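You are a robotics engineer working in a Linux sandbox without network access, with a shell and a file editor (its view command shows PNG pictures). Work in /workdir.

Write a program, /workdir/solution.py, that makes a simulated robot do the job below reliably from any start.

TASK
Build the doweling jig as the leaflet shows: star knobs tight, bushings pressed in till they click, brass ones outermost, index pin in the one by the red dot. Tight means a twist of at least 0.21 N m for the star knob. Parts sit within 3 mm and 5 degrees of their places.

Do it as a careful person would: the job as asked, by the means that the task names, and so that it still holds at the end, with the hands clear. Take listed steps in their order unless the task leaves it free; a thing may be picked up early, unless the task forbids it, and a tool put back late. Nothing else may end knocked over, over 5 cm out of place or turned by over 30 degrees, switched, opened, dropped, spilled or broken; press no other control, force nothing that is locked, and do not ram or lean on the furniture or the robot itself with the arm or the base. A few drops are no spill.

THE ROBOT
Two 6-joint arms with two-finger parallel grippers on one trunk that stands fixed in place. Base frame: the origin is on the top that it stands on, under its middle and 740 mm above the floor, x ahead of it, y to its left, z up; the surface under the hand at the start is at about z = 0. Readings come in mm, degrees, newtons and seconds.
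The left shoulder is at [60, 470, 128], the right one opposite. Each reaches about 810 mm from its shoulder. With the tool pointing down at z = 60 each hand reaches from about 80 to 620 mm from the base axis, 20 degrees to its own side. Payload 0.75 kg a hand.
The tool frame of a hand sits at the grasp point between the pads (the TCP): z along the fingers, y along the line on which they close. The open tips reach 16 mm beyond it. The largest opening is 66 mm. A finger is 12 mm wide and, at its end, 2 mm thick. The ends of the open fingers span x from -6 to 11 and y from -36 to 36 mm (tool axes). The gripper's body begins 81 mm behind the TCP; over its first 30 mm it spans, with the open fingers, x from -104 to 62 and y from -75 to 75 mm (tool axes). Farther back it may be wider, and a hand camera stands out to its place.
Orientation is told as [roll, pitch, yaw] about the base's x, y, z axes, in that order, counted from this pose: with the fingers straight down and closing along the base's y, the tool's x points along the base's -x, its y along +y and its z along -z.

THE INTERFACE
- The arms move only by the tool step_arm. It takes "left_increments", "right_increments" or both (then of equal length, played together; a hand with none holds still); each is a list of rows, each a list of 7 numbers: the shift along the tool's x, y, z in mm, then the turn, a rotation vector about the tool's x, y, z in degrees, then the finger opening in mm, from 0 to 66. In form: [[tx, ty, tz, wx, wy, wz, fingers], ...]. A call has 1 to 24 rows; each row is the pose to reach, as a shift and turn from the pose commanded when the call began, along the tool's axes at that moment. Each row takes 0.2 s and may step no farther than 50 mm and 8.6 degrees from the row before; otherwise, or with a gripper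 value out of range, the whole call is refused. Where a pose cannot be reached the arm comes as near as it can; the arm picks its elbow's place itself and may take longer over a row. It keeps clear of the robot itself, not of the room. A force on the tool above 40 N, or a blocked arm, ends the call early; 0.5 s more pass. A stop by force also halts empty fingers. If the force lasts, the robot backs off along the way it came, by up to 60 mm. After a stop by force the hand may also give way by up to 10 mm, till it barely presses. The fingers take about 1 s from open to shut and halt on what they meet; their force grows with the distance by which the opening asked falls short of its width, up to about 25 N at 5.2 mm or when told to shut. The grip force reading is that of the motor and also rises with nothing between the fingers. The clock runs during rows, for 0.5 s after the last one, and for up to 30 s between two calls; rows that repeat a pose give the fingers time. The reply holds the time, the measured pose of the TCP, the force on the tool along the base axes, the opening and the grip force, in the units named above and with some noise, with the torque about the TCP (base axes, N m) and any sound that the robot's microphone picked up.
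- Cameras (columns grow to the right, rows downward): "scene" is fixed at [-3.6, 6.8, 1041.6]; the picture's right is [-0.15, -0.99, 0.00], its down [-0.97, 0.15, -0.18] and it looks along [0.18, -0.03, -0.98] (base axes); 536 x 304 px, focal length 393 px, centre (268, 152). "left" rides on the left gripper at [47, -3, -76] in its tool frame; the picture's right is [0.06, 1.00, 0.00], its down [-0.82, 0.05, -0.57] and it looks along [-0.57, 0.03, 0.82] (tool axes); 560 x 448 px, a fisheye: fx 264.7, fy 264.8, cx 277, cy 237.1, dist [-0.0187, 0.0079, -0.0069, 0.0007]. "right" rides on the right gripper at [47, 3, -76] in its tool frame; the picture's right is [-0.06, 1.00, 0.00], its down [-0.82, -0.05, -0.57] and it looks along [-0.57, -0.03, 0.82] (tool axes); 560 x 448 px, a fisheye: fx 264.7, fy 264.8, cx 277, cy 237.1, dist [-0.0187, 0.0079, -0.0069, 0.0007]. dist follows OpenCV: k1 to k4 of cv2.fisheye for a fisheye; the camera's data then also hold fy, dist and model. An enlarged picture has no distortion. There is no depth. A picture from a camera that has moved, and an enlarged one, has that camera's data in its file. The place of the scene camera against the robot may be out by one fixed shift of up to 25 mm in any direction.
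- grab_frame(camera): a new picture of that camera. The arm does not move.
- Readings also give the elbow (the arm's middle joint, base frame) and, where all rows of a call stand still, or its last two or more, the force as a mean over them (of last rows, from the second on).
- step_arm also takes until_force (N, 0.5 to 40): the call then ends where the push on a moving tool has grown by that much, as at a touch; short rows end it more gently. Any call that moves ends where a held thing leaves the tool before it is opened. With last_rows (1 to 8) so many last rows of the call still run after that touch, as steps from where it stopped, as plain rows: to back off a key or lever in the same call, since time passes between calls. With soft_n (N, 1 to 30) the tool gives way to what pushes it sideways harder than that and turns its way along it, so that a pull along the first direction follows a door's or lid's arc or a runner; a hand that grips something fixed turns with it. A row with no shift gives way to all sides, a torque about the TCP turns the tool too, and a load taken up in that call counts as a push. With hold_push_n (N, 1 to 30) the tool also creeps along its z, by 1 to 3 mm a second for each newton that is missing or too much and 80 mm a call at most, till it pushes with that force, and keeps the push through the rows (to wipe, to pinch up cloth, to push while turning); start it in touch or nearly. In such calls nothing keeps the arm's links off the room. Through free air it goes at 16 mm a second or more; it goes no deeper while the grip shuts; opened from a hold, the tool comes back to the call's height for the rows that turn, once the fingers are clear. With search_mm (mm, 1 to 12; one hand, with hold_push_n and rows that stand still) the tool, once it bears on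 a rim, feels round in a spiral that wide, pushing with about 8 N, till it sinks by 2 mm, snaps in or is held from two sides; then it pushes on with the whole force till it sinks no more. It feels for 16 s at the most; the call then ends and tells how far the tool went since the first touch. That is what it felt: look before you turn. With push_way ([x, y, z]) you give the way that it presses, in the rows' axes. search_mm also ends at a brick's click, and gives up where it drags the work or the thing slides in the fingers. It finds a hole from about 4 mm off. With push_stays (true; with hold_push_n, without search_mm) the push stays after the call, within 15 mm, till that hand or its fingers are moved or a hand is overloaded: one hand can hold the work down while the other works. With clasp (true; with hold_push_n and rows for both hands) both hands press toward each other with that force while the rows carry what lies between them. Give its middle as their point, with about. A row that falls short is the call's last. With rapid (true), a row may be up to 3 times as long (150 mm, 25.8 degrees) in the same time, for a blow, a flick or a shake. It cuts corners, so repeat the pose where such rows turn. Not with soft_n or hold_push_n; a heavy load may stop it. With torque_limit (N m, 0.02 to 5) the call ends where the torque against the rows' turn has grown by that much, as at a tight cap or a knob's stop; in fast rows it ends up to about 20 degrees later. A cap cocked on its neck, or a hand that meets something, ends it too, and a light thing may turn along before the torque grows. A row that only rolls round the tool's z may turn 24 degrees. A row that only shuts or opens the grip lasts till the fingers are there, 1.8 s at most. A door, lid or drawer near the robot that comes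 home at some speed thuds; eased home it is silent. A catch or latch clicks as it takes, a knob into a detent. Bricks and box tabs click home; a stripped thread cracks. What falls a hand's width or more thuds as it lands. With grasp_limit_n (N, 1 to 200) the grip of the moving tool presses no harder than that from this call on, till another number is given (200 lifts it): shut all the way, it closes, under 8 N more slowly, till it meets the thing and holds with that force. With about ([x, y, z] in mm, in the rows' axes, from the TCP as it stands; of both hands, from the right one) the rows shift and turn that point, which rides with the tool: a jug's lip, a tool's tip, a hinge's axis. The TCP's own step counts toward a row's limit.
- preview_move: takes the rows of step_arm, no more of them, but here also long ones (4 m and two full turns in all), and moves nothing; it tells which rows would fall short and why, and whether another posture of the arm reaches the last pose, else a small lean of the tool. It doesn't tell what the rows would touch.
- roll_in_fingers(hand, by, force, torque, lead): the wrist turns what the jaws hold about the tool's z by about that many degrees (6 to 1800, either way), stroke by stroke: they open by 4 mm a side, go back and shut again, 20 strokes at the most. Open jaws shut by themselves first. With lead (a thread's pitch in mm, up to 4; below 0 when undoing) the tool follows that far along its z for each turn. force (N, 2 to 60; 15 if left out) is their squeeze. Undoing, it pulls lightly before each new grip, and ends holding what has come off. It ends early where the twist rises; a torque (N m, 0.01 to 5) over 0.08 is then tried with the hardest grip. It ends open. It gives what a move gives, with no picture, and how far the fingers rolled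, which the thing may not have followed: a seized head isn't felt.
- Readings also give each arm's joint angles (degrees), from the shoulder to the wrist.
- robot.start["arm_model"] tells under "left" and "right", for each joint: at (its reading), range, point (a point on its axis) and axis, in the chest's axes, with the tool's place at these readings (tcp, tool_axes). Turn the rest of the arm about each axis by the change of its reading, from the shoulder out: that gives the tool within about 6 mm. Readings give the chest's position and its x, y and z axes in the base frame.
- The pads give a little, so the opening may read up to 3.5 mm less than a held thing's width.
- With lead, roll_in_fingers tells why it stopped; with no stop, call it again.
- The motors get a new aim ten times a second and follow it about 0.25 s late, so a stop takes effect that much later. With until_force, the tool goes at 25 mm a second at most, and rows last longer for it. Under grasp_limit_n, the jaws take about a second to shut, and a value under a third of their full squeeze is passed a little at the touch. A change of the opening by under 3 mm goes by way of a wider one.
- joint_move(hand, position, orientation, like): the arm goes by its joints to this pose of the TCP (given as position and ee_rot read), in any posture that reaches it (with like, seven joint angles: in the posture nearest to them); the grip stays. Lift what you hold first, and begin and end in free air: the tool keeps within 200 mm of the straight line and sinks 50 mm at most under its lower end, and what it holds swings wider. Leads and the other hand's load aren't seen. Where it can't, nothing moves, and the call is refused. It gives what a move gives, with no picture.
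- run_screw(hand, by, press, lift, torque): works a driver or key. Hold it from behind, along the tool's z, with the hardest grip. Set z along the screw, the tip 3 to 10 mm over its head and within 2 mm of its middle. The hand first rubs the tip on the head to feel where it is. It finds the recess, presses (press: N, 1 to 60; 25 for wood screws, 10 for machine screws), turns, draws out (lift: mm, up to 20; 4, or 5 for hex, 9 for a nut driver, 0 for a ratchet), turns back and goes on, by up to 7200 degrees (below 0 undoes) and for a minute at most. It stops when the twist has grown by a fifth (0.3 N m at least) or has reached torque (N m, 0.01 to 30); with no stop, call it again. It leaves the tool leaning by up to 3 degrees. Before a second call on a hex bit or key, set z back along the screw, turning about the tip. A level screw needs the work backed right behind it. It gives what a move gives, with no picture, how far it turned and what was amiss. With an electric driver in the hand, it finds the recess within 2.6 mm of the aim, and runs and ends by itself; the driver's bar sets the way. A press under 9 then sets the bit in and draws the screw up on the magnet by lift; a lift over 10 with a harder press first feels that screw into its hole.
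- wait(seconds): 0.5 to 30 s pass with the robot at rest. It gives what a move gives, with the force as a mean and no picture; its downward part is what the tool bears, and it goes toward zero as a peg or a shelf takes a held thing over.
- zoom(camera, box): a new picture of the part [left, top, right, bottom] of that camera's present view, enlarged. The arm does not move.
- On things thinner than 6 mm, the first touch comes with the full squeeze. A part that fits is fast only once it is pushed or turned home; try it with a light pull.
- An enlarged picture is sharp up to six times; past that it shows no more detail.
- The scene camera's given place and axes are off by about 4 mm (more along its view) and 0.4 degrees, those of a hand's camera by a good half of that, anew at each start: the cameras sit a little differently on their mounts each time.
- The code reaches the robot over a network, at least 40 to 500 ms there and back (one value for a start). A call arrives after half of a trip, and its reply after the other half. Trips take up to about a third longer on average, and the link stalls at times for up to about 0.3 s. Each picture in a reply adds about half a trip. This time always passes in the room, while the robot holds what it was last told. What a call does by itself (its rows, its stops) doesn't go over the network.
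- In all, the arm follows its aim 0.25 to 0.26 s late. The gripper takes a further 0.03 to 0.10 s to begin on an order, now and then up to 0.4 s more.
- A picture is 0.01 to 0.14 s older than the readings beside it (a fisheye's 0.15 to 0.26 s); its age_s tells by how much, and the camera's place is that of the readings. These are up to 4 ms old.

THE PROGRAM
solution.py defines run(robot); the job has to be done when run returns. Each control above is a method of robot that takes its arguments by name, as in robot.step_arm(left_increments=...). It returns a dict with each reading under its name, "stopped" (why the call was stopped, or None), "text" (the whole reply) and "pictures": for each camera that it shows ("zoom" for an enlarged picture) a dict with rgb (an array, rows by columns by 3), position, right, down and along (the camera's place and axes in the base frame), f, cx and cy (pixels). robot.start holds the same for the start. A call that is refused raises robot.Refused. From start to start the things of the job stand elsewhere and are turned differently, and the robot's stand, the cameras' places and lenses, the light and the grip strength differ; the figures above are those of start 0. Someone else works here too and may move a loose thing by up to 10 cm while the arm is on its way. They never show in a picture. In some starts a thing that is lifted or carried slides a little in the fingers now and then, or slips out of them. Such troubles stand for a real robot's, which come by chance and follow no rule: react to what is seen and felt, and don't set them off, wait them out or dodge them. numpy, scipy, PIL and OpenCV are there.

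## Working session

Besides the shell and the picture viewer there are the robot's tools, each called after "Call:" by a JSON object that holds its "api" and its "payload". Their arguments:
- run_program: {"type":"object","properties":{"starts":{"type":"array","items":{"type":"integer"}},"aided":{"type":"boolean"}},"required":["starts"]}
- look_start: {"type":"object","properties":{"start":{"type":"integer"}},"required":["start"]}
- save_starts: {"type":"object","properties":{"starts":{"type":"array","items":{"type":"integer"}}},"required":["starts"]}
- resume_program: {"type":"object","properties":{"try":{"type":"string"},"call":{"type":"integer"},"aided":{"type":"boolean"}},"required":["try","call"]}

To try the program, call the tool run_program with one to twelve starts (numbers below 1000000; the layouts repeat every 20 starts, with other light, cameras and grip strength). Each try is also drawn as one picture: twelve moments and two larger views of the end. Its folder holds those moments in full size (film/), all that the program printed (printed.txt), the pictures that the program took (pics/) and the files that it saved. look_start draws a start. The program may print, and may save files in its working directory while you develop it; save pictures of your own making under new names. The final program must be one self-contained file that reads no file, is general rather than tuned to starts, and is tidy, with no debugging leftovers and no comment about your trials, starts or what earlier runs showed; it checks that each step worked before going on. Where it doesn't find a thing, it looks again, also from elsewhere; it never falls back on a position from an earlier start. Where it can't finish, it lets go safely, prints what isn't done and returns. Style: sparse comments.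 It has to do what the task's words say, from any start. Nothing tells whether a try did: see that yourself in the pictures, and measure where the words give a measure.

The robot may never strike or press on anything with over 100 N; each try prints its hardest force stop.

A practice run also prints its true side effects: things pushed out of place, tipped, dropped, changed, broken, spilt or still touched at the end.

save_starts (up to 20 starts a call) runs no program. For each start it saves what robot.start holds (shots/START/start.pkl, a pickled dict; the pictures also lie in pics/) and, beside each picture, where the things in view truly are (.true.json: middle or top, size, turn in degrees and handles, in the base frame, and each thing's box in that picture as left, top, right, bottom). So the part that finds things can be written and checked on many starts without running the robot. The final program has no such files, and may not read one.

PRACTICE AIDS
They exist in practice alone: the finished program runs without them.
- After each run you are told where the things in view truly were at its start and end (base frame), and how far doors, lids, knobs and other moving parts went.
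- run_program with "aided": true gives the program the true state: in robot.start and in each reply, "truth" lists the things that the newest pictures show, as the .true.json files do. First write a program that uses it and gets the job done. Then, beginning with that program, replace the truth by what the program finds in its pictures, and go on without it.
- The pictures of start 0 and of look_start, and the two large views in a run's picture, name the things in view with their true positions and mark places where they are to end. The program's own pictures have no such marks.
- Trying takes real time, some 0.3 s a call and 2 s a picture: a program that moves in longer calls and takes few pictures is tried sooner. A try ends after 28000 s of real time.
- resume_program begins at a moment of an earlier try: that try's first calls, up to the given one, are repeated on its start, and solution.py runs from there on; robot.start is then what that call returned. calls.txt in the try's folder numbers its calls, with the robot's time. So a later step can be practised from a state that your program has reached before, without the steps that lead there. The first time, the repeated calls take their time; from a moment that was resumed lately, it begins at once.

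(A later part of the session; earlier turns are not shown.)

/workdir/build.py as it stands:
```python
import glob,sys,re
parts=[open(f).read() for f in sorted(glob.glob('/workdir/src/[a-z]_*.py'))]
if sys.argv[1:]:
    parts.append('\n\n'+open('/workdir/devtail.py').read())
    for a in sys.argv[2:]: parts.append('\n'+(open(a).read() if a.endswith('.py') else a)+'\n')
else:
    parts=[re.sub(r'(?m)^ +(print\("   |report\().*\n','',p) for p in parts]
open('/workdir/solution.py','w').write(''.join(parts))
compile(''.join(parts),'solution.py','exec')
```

```bash
cd /workdir && cat src/i_find.py src/g_search.py; cat x_slip.py x_drop.py
```

```text
# ---------------------------------------------------------------- looking round

VANTAGES = [(300, 400, 105), (170, 130, 70), (330, 300, 20), (250, 130, -30), (60, 160, -80), (200, 200, -115)]
# The plate on its rests, on the bench, leaning on a thing or on top of one: height, rolls, spread.
PLATE_LIES = [(21, [0], doubt([50, 50, 4], [6, 2.5, 4])), (PLATE_H, [0], doubt([50, 50, 0.3], [0.3, 0.3, 4])),
              (27, [-30, 30], doubt([50, 50, 5], [8, 4, 4])), (45, [0], doubt([50, 50, 9], [10, 7, 4]))]
BENCH_X, BENCH_Y = np.arange(-100, 640, 4.0), np.arange(-620, 620, 4.0)


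def bench_cell(p):
    return round((p[0] - BENCH_X[0]) / 4), round((p[1] - BENCH_Y[0]) / 4)


class Finder(Mover):
    """Finds the parts, and learns from them how the hands truly stand."""

    def __init__(self, robot):
        super().__init__(robot)
        self.block, self.fence, self.plate, self.stand, self.pin = map(self.add, (BLOCK, FENCE, PLATE, STAND, PIN))
        self.washers, self.knobs = [self.add(WASHER) for _ in range(2)], [self.add(KNOB) for _ in range(2)]
        self.steel = [self.add(BUSHING, "steel bushing") for _ in STEEL_X]
        self.brass = [self.add(BUSHING, "brass bushing") for _ in BRASS_X]
        self.clutter = np.zeros((len(BENCH_X), len(BENCH_Y)), bool)

    @property
    def jig(self):
        """The part that shows where the jig is."""
        return self.plate if self.plate.known and self.plate.parent is self.fence else self.fence

    def vantage(self, arm, x, y, roll):
        side = np.sign(arm.shoulder[1])
        p = [x, side * y, 290]
        self.travel(arm, arm.eased(facing(p, arm.bearing(p) + side * roll)), None if arm.held else OPEN)
        return self.picture(arm)

    def survey(self):
        slabs, scans = (self.block, self.fence, self.plate), []
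        for arm in (self.right, self.left):
            for vantage in VANTAGES:
                view = self.vantage(arm, *vantage)
                if vantage is VANTAGES[0]:
                    self.find_fingers(view)
                for part in slabs:
                    if part.known:
                        self.match(view, part, least=0.85, noise=ROUGH)
                scans.append(Scan(self, view))
                for part in slabs:
                    if not part.known:
                        self.spot_slab(scans[-1], part, 0.9, ROUGH)
        for scan, part in product(scans[::-1], slabs):
            if part.known:
                self.match(scan.view, part, least=0.85, noise=FAIR)
        self.map_bench(scans)
        for part in slabs:
            self.locate(part)
        self.clutter |= self.footprint(PLATE, self.plate.T)
        self.find_washers(scans)
        self.find_bushings()
        self.find_loose(scans, [part for part in (*self.knobs, self.pin) if not part.known])

    def map_bench(self, scans):
        """Notes the leaflets, the wall and the wooden rests."""
        for scan in scans:
            scan.refresh()
        self.fixtures += [(LEAFLET, T) for score, T in hunt_leaflets(scans) if score > 0.8]
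        for scan in scans:
            scan.refresh()
        ys = np.arange(-520, -900, -6.0)
        total = pooled(scans[:len(VANTAGES)], grid(np.arange(200, 520, 8.0), ys, 0), "wood", 600).sum(0)
        tone = total[:, 0] / (total[:, 1] + 1e-3)
        self.wall = min(self.wall, ys[np.argmax(tone > tone[0] / 2)] + 20)
        wood, seen = np.moveaxis(pooled(scans, grid(BENCH_X, BENCH_Y, 8), "wood", 330), 2, 0)
        self.clutter = ndimage.binary_opening((seen > 0.9) & (wood > np.median(wood[seen > 0.9]) + 0.5), np.ones((2, 2)))

    @staticmethod
    def footprint(kind, T):
        return kind.shape.distance(apply(inv(T), grid(BENCH_X, BENCH_Y, T[2, 3] - 3))) < 2

    def spot_slab(self, scan, part, least, noise=EXACT):
        """Looks for the block, the stand, the fence or the plate in one wide picture."""
        face = self.jig if part is self.fence else part
        kind, on_part = face.kind, np.eye(4) if face is part else face.local
        lies = [(kind.height if face is part else FENCE_H + PLATE_H, [0], doubt([50, 50, 0.2], [0.1, 0.1, 4]))]
        if part is self.plate:
            lies = PLATE_LIES[:1 if part.last is None else None]
        lx, ly, _ = 2 * kind.shape.boxes[0][1]
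        found = []
        for top, rolls, spread in lies:
            for score, T in hunt_slabs([scan], "brown" if kind is PLATE else "wood", lx, ly, top):
                if part.last is not None and abs(yaw_of(inv(part.last) @ T)) > 90:
                    T = T @ flat(0, 0, 0, 180)
                for deg, roll in product(range(0, kind.period, 180), rolls * bool(score > 1.0)):
                    guess = raised(T, top) @ pose(R=yawed(deg) @ turn([roll * DEG, 0, 0]))
                    found.append((self.trial(scan.view, kind, guess, spread, 8), guess, spread))
        fit, guess, spread = max((entry for entry in found if entry[0]), key=lambda entry: entry[0].merit, default=[None] * 3)
        if fit and fit.bears_out(least - 0.1 * (face is not part)):
            part.put(None, guess @ inv(on_part), spread)
            self.take_in(scan.view, face, fit, noise)
            scan.refresh()
        elif fit and fit.bears_out(0.65):
            part.last = scan.camera @ fit.T

    def face_plate(self, view):
        """Only its holes tell which way round the plate lies."""
        straight, turned = (self.trial(view, PLATE, self.plate.frame() @ flat(0, 0, 0, deg), doubt(2, 1), skip=[self.plate])
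                            for deg in (0, 180))
        if straight and turned and turned.quality > straight.quality + 0.08:
            self.plate.turn(180)

    def adopt(self, view, part, parent, guesses, spread, least):
        """Takes the part to be at the best of these poses on its parent, if the picture bears that out."""
        best = 0
        for T in guesses:
            axes = adjoint(pose(R=T[:3, :3].T))
            own = axes @ spread @ axes.T
            fit = self.trial(view, part.kind, parent.frame() @ T if parent else Frame(T), own)
            if fit and fit.bears_out(least) and fit.count > 25 and fit.merit > best:
                if self.may_be(view, part, view.arm.camera(view.q).T @ fit.T):
                    best, found = fit.merit, (T, own, fit)
        if best:
            part.put(parent, *found[:2])
            self.take_in(view, part, found[2])
        return part.known

    def may_be(self, view, part, T):
        """A part's outline counts only where no other small part is known, and the pin's only where it is red."""
        others = [other for other in self.parts if other.placed and other is not part and not other.kind.big]
        if not part.kind.big and any(np.linalg.norm((other.T - T)[:3, 3]) < 9 for other in others):
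            return False
        return part.kind is not PIN or np.median(self.tint(view, T @ pose(PIN.mark), [2])[1]) > 0.1

    def tint(self, view, T, radii):
        """Yellowness and redness on rings round a part's top."""
        X = [r * yawed(deg)[0] for r in radii for deg in range(0, 360, 15)]
        uv = view.project(apply(inv(view.arm.camera(view.q).T) @ T, X))
        return view.sample(np.dstack(view.colours()[1:]), uv[None])[0].T

    def find_washers(self, scans):
        for _, T in hunt_slabs(scans, "wood", 90, 40, STAND.height):
            guess = raised(T, STAND.height)
            arm, X = self.nearest_arm(T[:3, 3]), apply(guess, 1.3 * STAND.shape.cloud())
            self.overlook(arm, X, 150)
            view = self.picture(arm, X)
            if self.adopt(view, self.stand, None, [guess], doubt([8, 8, 0.3], [0.1, 0.1, 5]), 0.6):
                for washer, x in zip(self.washers, PEGS_X):
                    self.adopt(view, washer, self.stand, [pose([x, 0, PEG_H])], doubt([1, 1, 0.5], 1), 0.5)
                return

    def find_bushings(self):
        """Sorts the bushings in the block by colour. Glare bleaches brass, so it may take several views."""
        arm, bushings = self.nearest_arm(self.block.T[:3, 3]), self.steel + self.brass
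        seats, play = [pose([x, y, HEAD_H]) for x, y in POCKETS], doubt([0.5, 0.5, 0.3], 1)
        quality, top, whole = np.zeros((3, len(seats)))
        for shift in (0, -60, 60):
            self.overlook(arm, self.block.cloud() + shift * self.block.T[:3, 0], 190)
            self.sight(arm, self.block)
            view = self.picture(arm, self.block.cloud())
            self.match(view, self.block)
            for k, seat in enumerate(seats):
                head = pose([*seat[:2, 3], PIN_STANDS - 0.7])
                if np.median(self.tint(view, self.block.T @ head, [3])[1]) > 0.15:
                    if not self.pin.known:
                        self.adopt(view, self.pin, self.block, [head], doubt([0.7, 0.7, 1], 1.5), 0.4)
                    continue
                fit = self.trial(view, BUSHING, self.block.frame() @ seat, play, skip=bushings)
                if fit and fit.count > 25 and fit.quality > 0.4:
                    quality[k] = max(quality[k], fit.quality)
                    top[k] = max(top[k], np.median(self.tint(view, self.block.T @ seat, [6.3])[0]))
                    whole[k] = max(whole[k], np.percentile(self.tint(view, self.block.T @ seat, [3, 4.5, 6, 7.5])[0], 80))
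            filled = sorted(np.argsort(-quality)[:len(bushings)], key=lambda k: top[k] + whole[k])
            print("   pockets", quality.round(2).tolist(), top.round(2).tolist(), whole.round(2).tolist())
            if quality[filled].min() > 0.55 and np.diff((top + whole)[filled])[len(self.steel) - 1] > 0.2:
                break
        for part, k in zip(bushings, filled):
            if quality[k]:
                part.put(self.block, seats[k], play)

    def find_loose(self, scans, parts):
        """Looks closely at the specks in these scans till the parts are found."""
        for scan in scans:
            scan.refresh()
        tried, wooden = [], ndimage.binary_dilation(self.clutter, iterations=5)
        for _, p, hue, eye in sorted((speck for scan in scans for speck in scan.specks()), key=lambda speck: -speck[0]):
            wanted = [part for part in parts if not part.known and (part.kind is PIN) == (hue == "red")]
            if not (wanted and -50 < p[0] < 560 and abs(p[1]) < 560) or len(tried) > 3 + len(parts):
                continue
            part, kind, arm = wanted[0], wanted[0].kind, self.nearest_arm(p)
            guesses = []
            for T in kind.standing() + kind.lying() * (part.last is not None):
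                mark = apply(T, kind.mark)
                guesses.append(pose(eye + (p - eye) * (mark - eye)[2] / (p - eye)[2] - mark) @ T)
            p = apply(guesses[-1], kind.mark)
            if self.room(p) < 3 or any(np.linalg.norm((p - other)[:2]) < 25 for other in tried):
                continue
            if hue != "yellow" or (part in self.brass and not wooden[bench_cell(p)]):
                tried.append(p)
                self.overlook(arm, ball(p, 30), 150)
                view = self.picture(arm, np.vstack([ball(apply(T, kind.mark), 42) for T in guesses]))
                self.adopt(view, part, None, guesses, doubt([9, 9, 0.5], [2.5, 2.5, 8]), 0.55 if part.last is None else kind.plain)

    def find_near(self, part):
        """Looks for a part that stuck near where it was last."""
        arm, X = self.nearest_arm(part.last[:3, 3]), apply(part.last, part.shape.cloud())
        self.overlook(arm, X, part.last[2, 3] + 110)
        view = self.picture(arm, np.vstack([ball(p, 20) for p in X]))
        guesses = [raised(part.last, -mm) for mm in (0, 15, 30) if part.last[2, 3] - mm > part.kind.height]
        self.adopt(view, part, None, guesses, doubt([3, 3, 6], [5, 4, 2]), max(part.kind.plain, 0.6 + 0.18 * part.kind.big))

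    def find_atop(self, part):
        """Looks for a small part that fell on the jig, the block or the stand."""
        kind = part.kind
        poses = sum(map(kind.standing, kind.stows), kind.standing())
        for base in sorted((self.jig, self.block, self.stand), key=lambda base: apart(base.T, part.last)):
            if part.known or not base.placed:
                continue
            arm, (lx, ly, _) = self.nearest_arm(base.T[:3, 3]), base.shape.boxes[0][1]
            self.overlook(arm, base.cloud(), base.T[2, 3] + 130)
            self.sight(arm, base)
            for x in np.linspace(-lx, lx, 2 * round(lx / 35) + 1)[1::2]:
                if not part.known:
                    view = self.picture(arm, ball(apply(base.T, [x, 0, 10]), 60))
                    spots = product((x - 17, x + 17), np.linspace(-ly, ly, 2 * round(ly / 17) + 1)[1::2], [0])
                    guesses = [pose(spot) @ T for spot in spots for T in poses]
                    self.adopt(view, part, base, guesses, doubt([10, 10, 0.5], [1, 1, 8]), max(kind.plain, 0.7))
            if part.known:
                part.hand_to(None, EXACT)

    def find(self, part):
        """Looks for a lost part where it was last, then from all round."""
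        p = np.array([250.0, 0, 0]) if part.last is None else part.last[:3, 3]
        arms = sorted(self.arms, key=lambda arm: arm is not self.nearest_arm(p))
        if part.last is not None and part.kind.entry and p[2] < 100:
            self.find_near(part)
        for arm, vantage in [(arms[0], None), *product(arms, VANTAGES)]:
            if part.known:
                return
            if vantage:
                view = self.vantage(arm, *vantage)
            else:
                self.overlook(arm, ball(p * [1, 1, 0], 120), 250)
                view = self.picture(arm)
            if part.kind.big:
                on_top = part is self.plate or (part is self.fence and self.jig is self.plate)
                self.spot_slab(Scan(self, view, self.parts * on_top), part, 0.82 if vantage else 0.72)
            else:
                self.find_loose([Scan(self, view)], [part])
                if not vantage and part.last is not None:
                    self.find_atop(part)
        if not part.known:
            raise Trouble(f"the {part.name} is nowhere to be seen")

    def locate(self, part):
        if not part.placed:
            self.find(part.root if part.known else part)

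    def close_up(self, arm, part):
        return self.picture(arm, None if part.kind.big else np.vstack([ball(p, 9) for p in part.cloud()]))

    def sight(self, arm, part):
        """Makes sure that a part is where it is thought to be, and measures it."""
        view = self.close_up(arm, part)
        if not self.match(view, part, NUDGED):
            (part.root if part.kind.big else part).lose()
            raise Trouble(f"the {part.name} is not where it was")
        return view


# ---------------------------------------------------------------- finding things

def ring(lx, ly, z, step):
    return Shape().box(lx, ly, z, z).edges(UP, step)[0][::2]


def grid(xs, ys, z):
    return np.stack(np.meshgrid(xs, ys, [z], indexing="ij"), -1)[:, :, 0]


def peaks(score, size, least, count):
    found = np.argwhere((score == ndimage.maximum_filter(score, size)) & (score > least))
    return sorted(map(tuple, found), key=lambda index: -score[index])[:count]


class Scan:
    """A wide picture, to be searched for what the known things do not explain."""

    def __init__(self, cell, view, skip=()):
        self.cell, self.view, self.skip = cell, view, skip
        self.refresh()
        bright, yellow, red = view.colours()
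        light = bright / np.median(bright[self.free > 0])
        paper = np.clip((light - 1) / 0.25, -1, 1) + np.clip(yellow / 0.03 + 1, -1, 1)
        features = {"shade": 0.5 * np.log(bright + 10), "yellow": 3 * yellow, "red": 3 * red, "paper": paper / 2,
                    "wood": np.clip(yellow / 0.06, -1, 1), "brown": np.clip(red / 0.08, -1, 1)}
        self.features = {name: image.astype(np.float16) for name, image in features.items()}

    def refresh(self):
        view = self.view
        self.camera = view.arm.camera(view.q).T
        uv = grid(np.arange(1, view.w, 4), np.arange(1, view.h, 4), 0)[..., :2].reshape(-1, 2)
        rays = view.rays(uv)
        sink = np.maximum(-rays @ self.camera[2, :3], 0.15)
        free = view.shows(uv, 6) & ~self.cell.screen(view, self.skip, -4)(rays * (self.camera[2, 3] / sink)[:, None])
        free = cv2.erode(free.reshape(-1, len(range(1, view.h, 4))).T.astype(np.float32), np.ones((2, 2)))
        self.free = cv2.resize(free, (view.w, view.h), interpolation=cv2.INTER_NEAREST)

    def at(self, X, names, reach):
        """These features at points of the room, and last whether the points are in sight."""
        image = np.dstack([self.features[name] * self.free for name in names] + [self.free]).astype(np.float32)
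        near = np.linalg.norm((X - self.camera[:3, 3])[..., :2], axis=-1, keepdims=True) < reach
        return self.view.sample(image, self.view.project(apply(inv(self.camera), X))) * near

    def specks(self, z=6.0):
        """Small things on the table: how plainly each shows, where it is, its hue and where it was seen from."""
        xs, ys = (c + np.arange(-420, 421, 2.0) for c in self.camera[:2, 3])
        image, score = self.at(grid(xs, ys, z), ["shade", "yellow", "red"], 410), 0
        for r in (3.5, 5.5, 8.0):
            inner, outer = cv2.GaussianBlur(image, (0, 0), 0.45 * r), cv2.GaussianBlur(image, (0, 0), 1.2)
            around = np.stack([np.roll(outer, np.rint((1.3 * r + 3) * np.array([np.cos(a), np.sin(a)])).astype(int),
                                       (0, 1)) for a in np.arange(12) * np.pi / 6])
            seen = around[..., 3] > 0.97
            contrast = np.sort(np.where(seen, np.linalg.norm((around - inner)[..., :3], axis=-1), 9), 0)[2]
            bare = np.where(seen, around[..., 1], 0).sum(0) < 0.03 * seen.sum(0)
            score = np.maximum(score, contrast * (inner[..., 3] > 0.97) * (seen.sum(0) > 7) * bare)
        found = []
        for i, j in peaks(score, 17, 0.15, 8):
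            hue = "red" if image[i, j, 2] > 0.45 else "yellow" if image[i, j, 1] > 0.2 else "grey"
            found.append((score[i, j], np.array([xs[i], ys[j], z]), hue, self.camera[:3, 3]))
        return found


def pooled(scans, X, name, reach):
    """A feature's mean over all scans that show the points, and whether any does."""
    total = sum(scan.at(X, [name], reach) for scan in scans)
    return total / np.maximum(total[..., 1:], 1)


def hunt(scans, name, inside, outside, yaws, reach=520.0, span=((-60, 620), (-600, 600)), step=4.0):
    """The places, best first, where a feature is high at the inside points and low at the outside ones."""
    pad = int(np.linalg.norm(outside[:, :2], axis=1).max() / step) + 2
    xs, ys = (np.arange(lo - pad * step, hi + pad * step, step) for lo, hi in span)
    layers = {z: pooled(scans, grid(xs, ys, z), name, reach) for z in {*inside[:, 2], *outside[:, 2]}}
    n, m, scores = len(xs) - 2 * pad, len(ys) - 2 * pad, []
    for yaw in yaws:
        score = 0
        for sign, points in ((1, inside), (-1, outside)):
            cells = np.rint(points @ yawed(yaw).T / step).astype(int) + pad
            total = sum(layers[z][i:i + n, j:j + m] for z, (i, j, _) in zip(points[:, 2], cells)) / len(points)
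            score = score + np.where(total[..., 1] > 0.65, sign * total[..., 0] / (0.3 + 0.7 * total[..., 1]), -9)
        scores.append(score)
    scores = np.array(scores)
    return [(scores[:, i, j].max(), flat(xs[i + pad], ys[j + pad], 0, yaws[scores[:, i, j].argmax()]))
            for i, j in peaks(scores.max(0), int(pad * 0.7) * 2 + 1, 0.6, 3)]


def hunt_slabs(scans, name, lx, ly, top):
    inside = np.vstack([ring(lx - 10, ly - 10, z, lx / 8) for z in (0.2 * top, 0.8 * top)])
    outside = ring(lx + 12 + top, ly + 12 + top, top / 2, lx / 16)
    return hunt(scans, name, inside, outside, np.arange(0, 180, 4))


def hunt_leaflets(scans):
    sides = [(0, y, z) for z in (10, 70, 140) for y in (-1, 1)]
    inside = apply(SLOPE, [(0, y, z) for z in (6, 70, 140) for y in np.linspace(-203, 203, 9)])
    outside = np.vstack([[(-8, y, 0) for y in np.linspace(-200, 200, 14)],
                         *(apply(SLOPE, np.multiply(sides, [1, y, 1])) for y in (219, 235))])
    return hunt(scans, "paper", inside.round(), outside.round(), np.arange(-30, 31, 2), 700, ((280, 640), (-400, 900)))
_follow, _take = Arm.follow, Job.take
PLAN = {}
def take(self, part, target, lean):
    if part not in PLAN:
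        rng = np.random.default_rng(int(abs(self.robot.start['left_position'][0]) * 1000) + len(PLAN))
        big = part.kind.big
        PLAN[part] = [rng.choice([1, 2, 2, 2, 3]) if not big or rng.random() < .4 else -1, 0, rng.uniform(.25, .9)]
    return _take(self, part, target, lean)
def follow(self, path, pace=36.0, **options):
    part = self.held
    if part in PLAN:
        plan = PLAN[part]; plan[1] += 1
        if plan[1] == plan[0]:
            k = max(2, int(len(path) * plan[2])) if plan[0] == 2 else len(path)
            _follow(self, path[:k], pace)
            if len(path[k - 1:k + 6]) > 1:
                try: _follow(self, path[k - 1:k + 6], pace, opening=part.kind.width + 6)
                except Trouble: pass
            else: self.fingers(part.kind.width + 5)
            self.fingers(0)
            raise Trouble('INJECTED %s phase %d at %s' % (part.name, plan[0], self.T[:3, 3].round()))
    return _follow(self, path, pace, **options)
Arm.follow, Job.take, TRIES = follow, take, 5
_ps2 = Job.persist
def ps2(self, step, *a):
    try: _ps2(self, step, *a)
    except Trouble as t:
        if self.stepno < 3 or 'dev stop' in str(t): raise
        print('GAVE UP', step.__name__, t); self.withdraw()
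Job.persist = ps2
def _run(robot):
    job=Job(robot); job.survey()
    spots=[(330,-60),(150,100),(380,60),(120,-40),(250,130),(400,-120),(60,130),(300,200),(150,-120),(230,-100),(420,170)]
    for k,(part,spot) in enumerate(zip([job.pin,*job.steel,*job.brass,*job.knobs,*job.washers],spots)):
        try:
            tgt=flat(*spot,part.kind.height)
            arm=job.fetch(part,tgt)
            deg=job.best_turn(arm,part,part.local,tgt)[1]
            G=raised(tgt@flat(0,0,0,deg)@inv(part.local),84)
            job.travel(arm,pose([0,np.sign(arm.shoulder[1])*90,0])@G)
            v=(30,20,10)[k%3]; n=6
            d=(inv(arm.T)[:3,:3]@[0,-np.sign(arm.shoulder[1]),0])
            rows=[[*(d*v*(i+1)),0,0,0,0 if i<1 else part.kind.width+5] for i in range(n)]
            r=job.call('step_arm',**{arm.side+'_increments':np.array(rows).tolist()}); arm.asked=rows[-1][-1]; arm.forget_command()
            arm.held=None; part.lose()
            print(part.name,v,arm.T[:3,3])
        except Trouble as t: print(t); job.recover()
    checkpoint(job,'end')
    for arm in job.arms:
        for v in VANTAGES[1:4]: job.vantage(arm,*v)
```

```bash
cd /workdir && cp -r src src_024 && python build.py dev && wc -l solution.py
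```

```text
2116 solution.py
```

Call:
{"api": "run_program", "payload": {"starts": [164,165,173,178,162,160,161,163]}}

```text
start 164: the program ran to its end; ended at 963 s after 426 calls; force stops 0; side effects: none; picture: runs/024_start164/film.png
truly, at the start (base frame, mm): beech jig fence middle [191.0, 17.0, 26.0], turned -112.0 degrees; drilled jig plate middle [287.0, 370.0, 13.0], turned -77.0 degrees; index pin middle [328.0, -264.0, 24.0], turned -19.0 degrees; thick washer middle [140.0, 305.0, 24.0], turned -90.0 degrees; thick washer middle [140.0, 255.0, 24.0], turned -90.0 degrees; brass drill bushing middle [240.0, -160.0, 35.0], turned -89.0 degrees; steel drill bushing middle [188.0, -160.0, 35.0], turned -89.0 degrees; steel drill bushing middle [189.0, -310.0, 35.0], turned -89.0 degrees; steel drill bushing middle [240.0, -210.0, 35.0], turned -89.0 degrees; steel drill bushing middle [189.0, -260.0, 35.0], turned -89.0 degrees; brass drill bushing middle [188.0, -210.0, 35.0], turned -89.0 degrees; star knob middle [65.0, -129.0, 12.0], turned -166.0 degrees; star knob middle [92.0, -262.0, 12.0], turned -144.0 degrees; leaflet middle [448.0, -4.0, 133.0], turned -95.0 degrees; bushing block middle [214.0, -235.0, 18.0], turned -89.0 degrees
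truly, at the end (base frame, mm): beech jig fence middle [196.0, 11.0, 26.0], turned -36.0 degrees; drilled jig plate middle [190.0, 3.0, 36.0], turned -36.0 degrees; index pin middle [116.0, 36.0, 44.0], turned 124.0 degrees; thick washer middle [108.0, 74.0, 44.0], turned -103.0 degrees; thick washer middle [284.0, -51.0, 44.0], turned 154.0 degrees; brass drill bushing middle [116.0, 36.0, 41.0], turned -70.0 degrees; steel drill bushing middle [142.0, 18.0, 41.0], turned -72.0 degrees; steel drill bushing middle [194.0, -20.0, 41.0], turned -66.0 degrees; steel drill bushing middle [220.0, -39.0, 41.0], turned -85.0 degrees; steel drill bushing middle [168.0, -1.0, 41.0], turned -85.0 degrees; brass drill bushing middle [246.0, -58.0, 41.0], turned -116.0 degrees; star knob middle [284.0, -52.0, 58.0], turned 87.0 degrees; star knob middle [109.0, 75.0, 58.0], turned 32.0 degrees; bushing block middle [214.0, -235.0, 18.0], turned -89.0 degrees
#425 The jig is built.
#426 sim 963 s real 1213 s cpu 49 s

start 165: the program ran to its end; ended at 478 s after 243 calls; force stops 0; side effects: none; picture: runs/024_start165/film.png
truly, at the start (base frame, mm): beech jig fence middle [231.0, 58.0, 26.0], turned -124.0 degrees; drilled jig plate middle [230.0, 376.0, 16.0], turned 75.0 degrees; index pin middle [321.0, -201.0, 24.0], turned -150.0 degrees; thick washer middle [140.0, 305.0, 24.0], turned -90.0 degrees; thick washer middle [140.0, 255.0, 24.0], turned -90.0 degrees; brass drill bushing middle [243.0, -171.0, 35.0], turned -93.0 degrees; steel drill bushing middle [191.0, -169.0, 35.0], turned -93.0 degrees; steel drill bushing middle [183.0, -318.0, 35.0], turned -93.0 degrees; steel drill bushing middle [240.0, -221.0, 35.0], turned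 -93.0 degrees; steel drill bushing middle [186.0, -269.0, 35.0], turned -93.0 degrees; brass drill bushing middle [188.0, -219.0, 35.0], turned -93.0 degrees; star knob middle [104.0, -121.0, 12.0], turned 19.0 degrees; star knob middle [3.0, -192.0, 12.0], turned 54.0 degrees; leaflet middle [457.0, 87.0, 133.0], turned -95.0 degrees; bushing block middle [213.0, -245.0, 18.0], turned -93.0 degrees
truly, at the end (base frame, mm): beech jig fence middle [196.0, 15.0, 26.0], turned -30.0 degrees; drilled jig plate middle [190.0, 4.0, 36.0], turned -30.0 degrees; index pin middle [321.0, -201.0, 24.0], turned -150.0 degrees; thick washer middle [102.0, 69.0, 44.0], turned -113.0 degrees; thick washer middle [289.0, -39.0, 44.0], turned -23.0 degrees; brass drill bushing middle [243.0, -171.0, 35.0], turned -93.0 degrees; steel drill bushing middle [191.0, -169.0, 35.0], turned -93.0 degrees; steel drill bushing middle [183.0, -318.0, 35.0], turned -93.0 degrees; steel drill bushing middle [240.0, -221.0, 35.0], turned -93.0 degrees; steel drill bushing middle [186.0, -269.0, 35.0], turned -93.0 degrees; brass drill bushing middle [188.0, -219.0, 35.0], turned -93.0 degrees; star knob middle [335.0, -4.0, 12.0], turned -87.0 degrees; star knob middle [3.0, -192.0, 12.0], turned 54.0 degrees; bushing block middle [213.0, -245.0, 18.0], turned -93.0 degrees; small primed panel middle [289.0, 750.0, 78.0], turned -90.0 degrees; small primed panel middle [220.0, 750.0, 78.0], turned -90.0 degrees
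#49 Trying again: the fingers did not get round the fence.
#117 Trying again: the washer did not go in.
#188 Trying again: the fingers have lost the star knob.
#195 Trying again: the star knob is not where it was.
#208 Trying again: the star knob is not where it was.
#216 Trying again: no hand can take the star knob to its place.
#222 Trying again: step_arm was refused: row 3 steps farther than a row can; nothing moved.
#228 Trying again: step_arm was refused: row 3 steps farther than a row can; nothing moved.
#235 Trying again: no hand can take the star knob to its place.
#242 Stopped: no hand can take the star knob to its place. Not done: star knob, star knob, steel bushing, steel bushing, steel bushing, steel bushing, brass bushing, brass bushing, index pin.
#243 sim 478 s real 627 s cpu 72 s

start 173: the program ran to its end; ended at 837 s after 458 calls; force stops 0; side effects: none; picture: runs/024_start173/film.png
truly, at the start (base frame, mm): beech jig fence middle [145.0, -3.0, 26.0], turned -98.0 degrees; drilled jig plate middle [254.0, 283.0, 16.0], turned 73.0 degrees; index pin middle [301.0, -276.0, 29.0], turned -98.0 degrees; thick washer middle [140.0, 205.0, 24.0], turned -90.0 degrees; thick washer middle [140.0, 155.0, 24.0], turned -90.0 degrees; brass drill bushing middle [314.0, -177.0, 35.0], turned -98.0 degrees; steel drill bushing middle [263.0, -170.0, 35.0], turned -98.0 degrees; steel drill bushing middle [243.0, -319.0, 35.0], turned -98.0 degrees; steel drill bushing middle [307.0, -226.0, 35.0], turned -98.0 degrees; steel drill bushing middle [249.0, -269.0, 35.0], turned -98.0 degrees; brass drill bushing middle [256.0, -220.0, 35.0], turned -98.0 degrees; star knob middle [64.0, -197.0, 12.0], turned -82.0 degrees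; star knob middle [172.0, -236.0, 12.0], turned -6.0 degrees; leaflet middle [473.0, 26.0, 133.0], turned -85.0 degrees; bushing block middle [278.0, -248.0, 18.0], turned -98.0 degrees
truly, at the end (base frame, mm): beech jig fence middle [204.0, -53.0, 26.0], turned -161.0 degrees; drilled jig plate middle [208.0, -63.0, 36.0], turned 19.0 degrees; index pin middle [138.0, -105.0, 44.0], turned 0.0 degrees; thick washer middle [103.0, -88.0, 44.0], turned -111.0 degrees; thick washer middle [306.0, -17.0, 44.0], turned -95.0 degrees; brass drill bushing middle [138.0, -106.0, 41.0], turned -35.0 degrees; steel drill bushing middle [259.0, -63.0, 41.0], turned -95.0 degrees; steel drill bushing middle [229.0, -74.0, 41.0], turned -70.0 degrees; steel drill bushing middle [168.0, -95.0, 41.0], turned -56.0 degrees; steel drill bushing middle [198.0, -84.0, 41.0], turned -91.0 degrees; brass drill bushing middle [289.0, -52.0, 41.0], turned -91.0 degrees; star knob middle [306.0, -18.0, 58.0], turned 91.0 degrees; star knob middle [102.0, -88.0, 58.0], turned 79.0 degrees; bushing block middle [278.0, -245.0, 18.0], turned -97.0 degrees; small primed panel middle [289.0, 650.0, 78.0], turned -90.0 degrees; small primed panel middle [220.0, 650.0, 78.0], turned -90.0 degrees
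#70 Trying again: the plate sits badly in the fingers.
#457 The jig is built.
#458 sim 837 s real 1116 s cpu 51 s

start 178: the program ran to its end; ended at 874 s after 468 calls; force stops 0; side effects: none; picture: runs/024_start178/film.png
truly, at the start (base frame, mm): beech jig fence middle [259.0, -19.0, 26.0], turned -117.0 degrees; drilled jig plate middle [274.0, 311.0, 15.0], turned -73.0 degrees; index pin middle [322.0, -179.0, 24.0], turned 81.0 degrees; thick washer middle [140.0, 255.0, 24.0], turned -90.0 degrees; brass drill bushing middle [238.0, -197.0, 35.0], turned -90.0 degrees; steel drill bushing middle [186.0, -197.0, 35.0], turned -90.0 degrees; steel drill bushing middle [185.0, -347.0, 35.0], turned -90.0 degrees; steel drill bushing middle [238.0, -247.0, 35.0], turned -90.0 degrees; steel drill bushing middle [186.0, -297.0, 35.0], turned -90.0 degrees; brass drill bushing middle [186.0, -247.0, 35.0], turned -90.0 degrees; star knob middle [4.0, -187.0, 12.0], turned -19.0 degrees; star knob middle [105.0, -336.0, 12.0], turned -82.0 degrees; small primed panel middle [290.0, 750.0, 78.0], turned -90.0 degrees; bushing block middle [212.0, -272.0, 18.0], turned -90.0 degrees; small primed panel middle [220.0, 750.0, 78.0], turned -90.0 degrees; leaflet middle [519.0, 820.0, 133.0], turned -90.0 degrees
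truly, at the end (base frame, mm): beech jig fence middle [232.0, -41.0, 26.0], turned -160.0 degrees; drilled jig plate middle [236.0, -51.0, 36.0], turned 20.0 degrees; index pin middle [166.0, -94.0, 44.0], turned 158.0 degrees; thick washer middle [131.0, -77.0, 44.0], turned -107.0 degrees; thick washer middle [334.0, -4.0, 44.0], turned -79.0 degrees; brass drill bushing middle [166.0, -94.0, 41.0], turned -29.0 degrees; steel drill bushing middle [197.0, -83.0, 41.0], turned -90.0 degrees; steel drill bushing middle [257.0, -62.0, 41.0], turned -70.0 degrees; steel drill bushing middle [287.0, -51.0, 41.0], turned -139.0 degrees; steel drill bushing middle [227.0, -72.0, 41.0], turned -92.0 degrees; brass drill bushing middle [317.0, -40.0, 41.0], turned -95.0 degrees; star knob middle [131.0, -77.0, 58.0], turned 109.0 degrees; star knob middle [334.0, -4.0, 58.0], turned 149.0 degrees; bushing block middle [213.0, -269.0, 18.0], turned -90.0 degrees
#467 The jig is built.
#468 sim 874 s real 1138 s cpu 55 s

start 162: the program ran to its end; ended at 952 s after 429 calls; force stops 0; side effects: none; picture: runs/024_start162/film.png
truly, at the start (base frame, mm): beech jig fence middle [272.0, 52.0, 26.0], turned -89.0 degrees; drilled jig plate middle [365.0, 222.0, 14.0], turned -100.0 degrees; index pin middle [434.0, -247.0, 24.0], turned 72.0 degrees; thick washer middle [240.0, 305.0, 24.0], turned -90.0 degrees; thick washer middle [240.0, 255.0, 24.0], turned -90.0 degrees; brass drill bushing middle [302.0, -167.0, 35.0], turned -88.0 degrees; steel drill bushing middle [250.0, -169.0, 35.0], turned -88.0 degrees; steel drill bushing middle [256.0, -319.0, 35.0], turned -88.0 degrees; steel drill bushing middle [304.0, -217.0, 35.0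], turned -88.0 degrees; steel drill bushing middle [254.0, -269.0, 35.0], turned -88.0 degrees; brass drill bushing middle [252.0, -219.0, 35.0], turned -88.0 degrees; star knob middle [190.0, -95.0, 12.0], turned -148.0 degrees; star knob middle [50.0, -180.0, 12.0], turned -82.0 degrees; bushing block middle [279.0, -243.0, 18.0], turned -88.0 degrees; leaflet middle [560.0, 102.0, 133.0], turned -88.0 degrees
truly, at the end (base frame, mm): beech jig fence middle [244.0, 28.0, 26.0], turned -21.0 degrees; drilled jig plate middle [241.0, 17.0, 36.0], turned -21.0 degrees; index pin middle [160.0, 31.0, 44.0], turned 128.0 degrees; thick washer middle [144.0, 67.0, 44.0], turned -127.0 degrees; thick washer middle [345.0, -10.0, 44.0], turned 113.0 degrees; brass drill bushing middle [160.0, 31.0, 41.0], turned -51.0 degrees; steel drill bushing middle [220.0, 8.0, 41.0], turned -85.0 degrees; steel drill bushing middle [190.0, 19.0, 41.0], turned -45.0 degrees; steel drill bushing middle [280.0, -15.0, 41.0], turned -66.0 degrees; steel drill bushing middle [250.0, -4.0, 41.0], turned -66.0 degrees; brass drill bushing middle [310.0, -27.0, 41.0], turned -81.0 degrees; star knob middle [345.0, -10.0, 58.0], turned 88.0 degrees; star knob middle [143.0, 66.0, 58.0], turned 111.0 degrees; bushing block middle [279.0, -243.0, 18.0], turned -88.0 degrees; leaflet middle [560.0, 102.0, 133.0], turned -88.0 degrees
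#339 Trying again: the brass bushing did not go in.
#353 Trying again: the brass bushing did not go in.
#389 Trying again: the brass bushing did not go in.
#428 The jig is built.
#429 sim 952 s real 1241 s cpu 49 s

start 160: the program ran to its end; ended at 788 s after 401 calls; force stops 0; side effects: none; picture: runs/024_start160/film.png
truly, at the start (base frame, mm): beech jig fence middle [263.0, 62.0, 26.0], turned -167.0 degrees; drilled jig plate middle [339.0, 330.0, 14.0], turned 75.0 degrees; index pin middle [330.0, -181.0, 24.0], turned 144.0 degrees; thick washer middle [190.0, 255.0, 24.0], turned -90.0 degrees; thick washer middle [190.0, 205.0, 24.0], turned -90.0 degrees; brass drill bushing middle [239.0, -205.0, 35.0], turned -89.0 degrees; steel drill bushing middle [187.0, -205.0, 35.0], turned -89.0 degrees; steel drill bushing middle [189.0, -355.0, 35.0], turned -89.0 degrees; steel drill bushing middle [240.0, -255.0, 35.0], turned -89.0 degrees; steel drill bushing middle [189.0, -305.0, 35.0], turned -89.0 degrees; brass drill bushing middle [188.0, -255.0, 35.0], turned -89.0 degrees; star knob middle [91.0, -52.0, 12.0], turned 47.0 degrees; star knob middle [7.0, -277.0, 12.0], turned -88.0 degrees; leaflet middle [540.0, 86.0, 133.0], turned -97.0 degrees; bushing block middle [214.0, -280.0, 18.0], turned -89.0 degrees
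truly, at the end (base frame, mm): beech jig fence middle [246.0, -59.0, 26.0], turned 18.0 degrees; drilled jig plate middle [249.0, -69.0, 36.0], turned 17.0 degrees; index pin middle [178.0, -109.0, 44.0], turned -135.0 degrees; thick washer middle [143.0, -91.0, 44.0], turned -110.0 degrees; thick washer middle [349.0, -26.0, 44.0], turned 144.0 degrees; brass drill bushing middle [178.0, -109.0, 41.0], turned -35.0 degrees; steel drill bushing middle [269.0, -80.0, 41.0], turned -97.0 degrees; steel drill bushing middle [208.0, -99.0, 41.0], turned -72.0 degrees; steel drill bushing middle [300.0, -71.0, 41.0], turned -73.0 degrees; steel drill bushing middle [239.0, -90.0, 41.0], turned -73.0 degrees; brass drill bushing middle [330.0, -61.0, 41.0], turned -97.0 degrees; star knob middle [143.0, -91.0, 58.0], turned 47.0 degrees; star knob middle [349.0, -26.0, 58.0], turned 83.0 degrees; bushing block middle [215.0, -280.0, 18.0], turned -89.0 degrees; leaflet middle [540.0, 86.0, 133.0], turned -97.0 degrees
#141 Trying again: the star knob is not where it was.
#400 The jig is built.
#401 sim 788 s real 1049 s cpu 58 s

start 161: the program ran to its end; ended at 818 s after 421 calls; force stops 0; side effects: none; picture: runs/024_start161/film.png
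truly, at the start (base frame, mm): beech jig fence middle [224.0, 8.0, 26.0], turned -134.0 degrees; drilled jig plate middle [245.0, 460.0, 13.0], turned -87.0 degrees; index pin middle [348.0, -311.0, 29.0], turned -109.0 degrees; thick washer middle [140.0, 305.0, 24.0], turned -90.0 degrees; thick washer middle [140.0, 255.0, 24.0], turned -90.0 degrees; brass drill bushing middle [381.0, -217.0, 35.0], turned -109.0 degrees; steel drill bushing middle [332.0, -200.0, 35.0], turned -109.0 degrees; steel drill bushing middle [282.0, -341.0, 35.0], turned -109.0 degrees; steel drill bushing middle [365.0, -264.0, 35.0], turned -109.0 degrees; steel drill bushing middle [299.0, -294.0, 35.0], turned -109.0 degrees; brass drill bushing middle [316.0, -247.0, 35.0], turned -109.0 degrees; star knob middle [194.0, -163.0, 12.0], turned -126.0 degrees; star knob middle [57.0, -155.0, 12.0], turned -31.0 degrees; leaflet middle [488.0, 97.0, 133.0], turned -97.0 degrees; bushing block middle [332.0, -279.0, 18.0], turned -109.0 degrees
truly, at the end (base frame, mm): beech jig fence middle [218.0, 14.0, 26.0], turned -22.0 degrees; drilled jig plate middle [214.0, 4.0, 36.0], turned -22.0 degrees; index pin middle [133.0, 18.0, 44.0], turned -53.0 degrees; thick washer middle [118.0, 53.0, 44.0], turned -104.0 degrees; thick washer middle [318.0, -26.0, 44.0], turned -104.0 degrees; brass drill bushing middle [133.0, 18.0, 41.0], turned -73.0 degrees; steel drill bushing middle [252.0, -30.0, 41.0], turned -90.0 degrees; steel drill bushing middle [193.0, -6.0, 41.0], turned -67.0 degrees; steel drill bushing middle [223.0, -18.0, 41.0], turned -86.0 degrees; steel drill bushing middle [163.0, 6.0, 41.0], turned -74.0 degrees; brass drill bushing middle [282.0, -41.0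, 41.0], turned -101.0 degrees; star knob middle [318.0, -26.0, 58.0], turned 88.0 degrees; star knob middle [118.0, 54.0, 58.0], turned 143.0 degrees; bushing block middle [332.0, -279.0, 18.0], turned -109.0 degrees; small primed panel middle [289.0, 750.0, 78.0], turned -90.0 degrees; leaflet middle [488.0, 97.0, 133.0], turned -97.0 degrees
#420 The jig is built.
#421 sim 818 s real 1096 s cpu 53 s

start 163: the program ran to its end; ended at 440 s after 219 calls; force stops 0; side effects: none; picture: runs/024_start163/film.png
truly, at the start (base frame, mm): beech jig fence middle [365.0, -60.0, 26.0], turned -118.0 degrees; drilled jig plate middle [215.0, 305.0, 13.0], turned 168.0 degrees; index pin middle [408.0, -250.0, 24.0], turned -15.0 degrees; thick washer middle [240.0, 205.0, 24.0], turned -90.0 degrees; thick washer middle [240.0, 155.0, 24.0], turned -90.0 degrees; brass drill bushing middle [304.0, -297.0, 35.0], turned -83.0 degrees; steel drill bushing middle [253.0, -303.0, 35.0], turned -83.0 degrees; steel drill bushing middle [272.0, -452.0, 35.0], turned -83.0 degrees; steel drill bushing middle [311.0, -346.0, 35.0], turned -83.0 degrees; steel drill bushing middle [265.0, -402.0, 35.0], turned -83.0 degrees; brass drill bushing middle [259.0, -353.0, 35.0], turned -83.0 degrees; star knob middle [197.0, -183.0, 12.0], turned -149.0 degrees; star knob middle [113.0, -275.0, 12.0], turned 84.0 degrees; small primed panel middle [390.0, 650.0, 78.0], turned -90.0 degrees; bushing block middle [288.0, -374.0, 18.0], turned -83.0 degrees; small primed panel middle [320.0, 650.0, 78.0], turned -90.0 degrees
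truly, at the end (base frame, mm): beech jig fence middle [246.0, -51.0, 26.0], turned -161.0 degrees; drilled jig plate middle [250.0, -61.0, 36.0], turned 20.0 degrees; index pin middle [408.0, -250.0, 24.0], turned -15.0 degrees; thick washer middle [145.0, -87.0, 44.0], turned -180.0 degrees; thick washer middle [348.0, -14.0, 44.0], turned -78.0 degrees; brass drill bushing middle [304.0, -297.0, 35.0], turned -83.0 degrees; steel drill bushing middle [253.0, -303.0, 35.0], turned -83.0 degrees; steel drill bushing middle [272.0, -452.0, 35.0], turned -83.0 degrees; steel drill bushing middle [311.0, -346.0, 35.0], turned -83.0 degrees; steel drill bushing middle [265.0, -402.0, 35.0], turned -83.0 degrees; brass drill bushing middle [259.0, -353.0, 35.0], turned -83.0 degrees; star knob middle [455.0, 6.0, 13.0], turned -106.0 degrees; star knob middle [113.0, -275.0, 12.0], turned 84.0 degrees; bushing block middle [288.0, -374.0, 18.0], turned -83.0 degrees; small primed panel middle [320.0, 650.0, 78.0], turned -90.0 degrees; small primed panel middle [390.0, 650.0, 78.0], turned -90.0 degrees
#164 Trying again: the fingers have lost the star knob.
#173 Trying again: the star knob is not where it was.
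#183 Trying again: no hand can take the star knob to its place.
#190 Trying again: no hand can take the star knob to its place.
#197 Trying again: no hand can take the star knob to its place.
#204 Trying again: no hand can take the star knob to its place.
#211 Trying again: no hand can take the star knob to its place.
#218 Stopped: no hand can take the star knob to its place. Not done: star knob, star knob, steel bushing, steel bushing, steel bushing, steel bushing, brass bushing, brass bushing, index pin.
#219 sim 440 s real 583 s cpu 81 s
```

```bash
cd /workdir && grep -n -A60 "== step 5" runs/024_start163/detail.txt | cut -c1-220 | head -90
```

```text
127: == step 5 fit_knob call 137 t 248
128-  #141 match star knob ok  q0.81 n259 s6 / q0.82 n259 s6 [0.2 0.3 0.2]
129-  #148 match star knob ok  q0.86 n249 s0 / q0.86 n249 s0 [ 0.3 -0.2 -0.1] grip [ 0.  -0.   0.6] tilt 0.1
130-  #151 match plate ok  q0.98 n191 s9 [0.2 2.  0.7]
131-  #153 match star knob ok  q0.88 n229 s0 [-0. -0.  0.] grip [-0.2  0.1  0.6] tilt 0.1
132-  #153 match plate ok  q0.87 n103 s3 [ 0.2 -0.4 -0. ]
133-  #158 aimed [2.3 0.7 5.5] [-0.2  0.9  0. ] F [4.8 6.3 0. ] w 28.8
134-  #159 dipped [ 2.1  0.6 -0.7] [-0.3  0.4  0. ] F [ -5.8 -10.2   4.5] w 28.8
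135-  #160 match star knob ok  q0.86 n250 s0 / q0.87 n250 s0 [-0.  -0.  -0.1] grip [-0.3  0.1  0.7] tilt 0.1
136-   stroke 299 [347.8  -8.1  76.3] twist 0.03 [-5.  -7.8  6.7]
137-   stroke 316 [348.1  -8.   76.3] twist 0.02 [-3.  -5.4  7.8]
138-   regrip [345.7  -8.2  75.5] rise -1.2 0.0 idle 0.01 [-1.8 -4.3 -2.4]
139-Trying again: the fingers have lost the star knob.
140-  #172 match plate ok  q0.99 n182 s0 [-0.6 -0.3 -0.2]
141-  #173 match star knob BAD q0.11 n265 s1 / q0.23 n267 s8 [0. 0. 0.]
142-Trying again: the star knob is not where it was.
143-  #178 trial star knob q0.20 n181 s9
144-  #178 trial star knob q0.22 n152 s6
145-  #178 trial star knob q0.00 n0 s0
146-  #183 trial star knob q0.33 n85 s7
147-  #183 trial star knob q0.31 n89 s5
148-  #183 trial star knob q0.31 n83 s8
149-  #183 trial star knob q0.70 n24 s17
150-  #183 trial star knob q0.69 n21 s15
151-  #183 trial star knob q0.31 n69 s3
152-  #183 trial star knob q0.74 n63 s6
153-  #183 trial star knob q0.44 n70 s7
154-  #183 trial star knob q0.34 n73 s2
155-  #183 trial star knob q0.30 n74 s4
156-  #183 trial star knob q0.27 n75 s5
157-  #183 trial star knob q0.41 n74 s9
158-  #183 trial star knob q0.35 n76 s3
159-  #183 trial star knob q0.29 n69 s8
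160-  #183 trial star knob q0.52 n71 s13
161-  #183 trial star knob q0.34 n66 s4
162-  #183 trial star knob q0.46 n61 s7
163-  #183 trial star knob q0.60 n24 s20
164-  #183 trial star knob q0.51 n28 s9
165-  #183 trial star knob q0.52 n29 s12
166-  #183 trial star knob q0.40 n55 s6
167-  #183 trial star knob q0.56 n59 s7
168-  #183 trial star knob q0.26 n56 s1
169-  #183 trial star knob q0.27 n59 s5
170-  #183 trial star knob q0.36 n41 s9
171-  #183 trial star knob q0.42 n50 s12
172-  #183 trial star knob q0.58 n33 s14
173-  #183 trial star knob q0.41 n55 s9
174-  #183 trial star knob q0.37 n54 s9
175-  #183 trial star knob q0.28 n58 s11
176-  #183 trial star knob q0.33 n53 s6
177-  #183 trial star knob q0.32 n48 s4
178-  #183 trial star knob q0.43 n41 s10
179-Trying again: no hand can take the star knob to its place.
180-  #190 trial star knob q0.33 n84 s7
181-  #190 trial star knob q0.31 n82 s8
182-  #190 trial star knob q0.29 n88 s2
183-  #190 trial star knob q0.45 n51 s10
184-  #190 trial star knob q0.43 n52 s7
185-  #190 trial star knob q0.69 n69 s14
186-  #190 trial star knob q0.69 n69 s4
187-  #190 trial star knob q0.45 n75 s9
```

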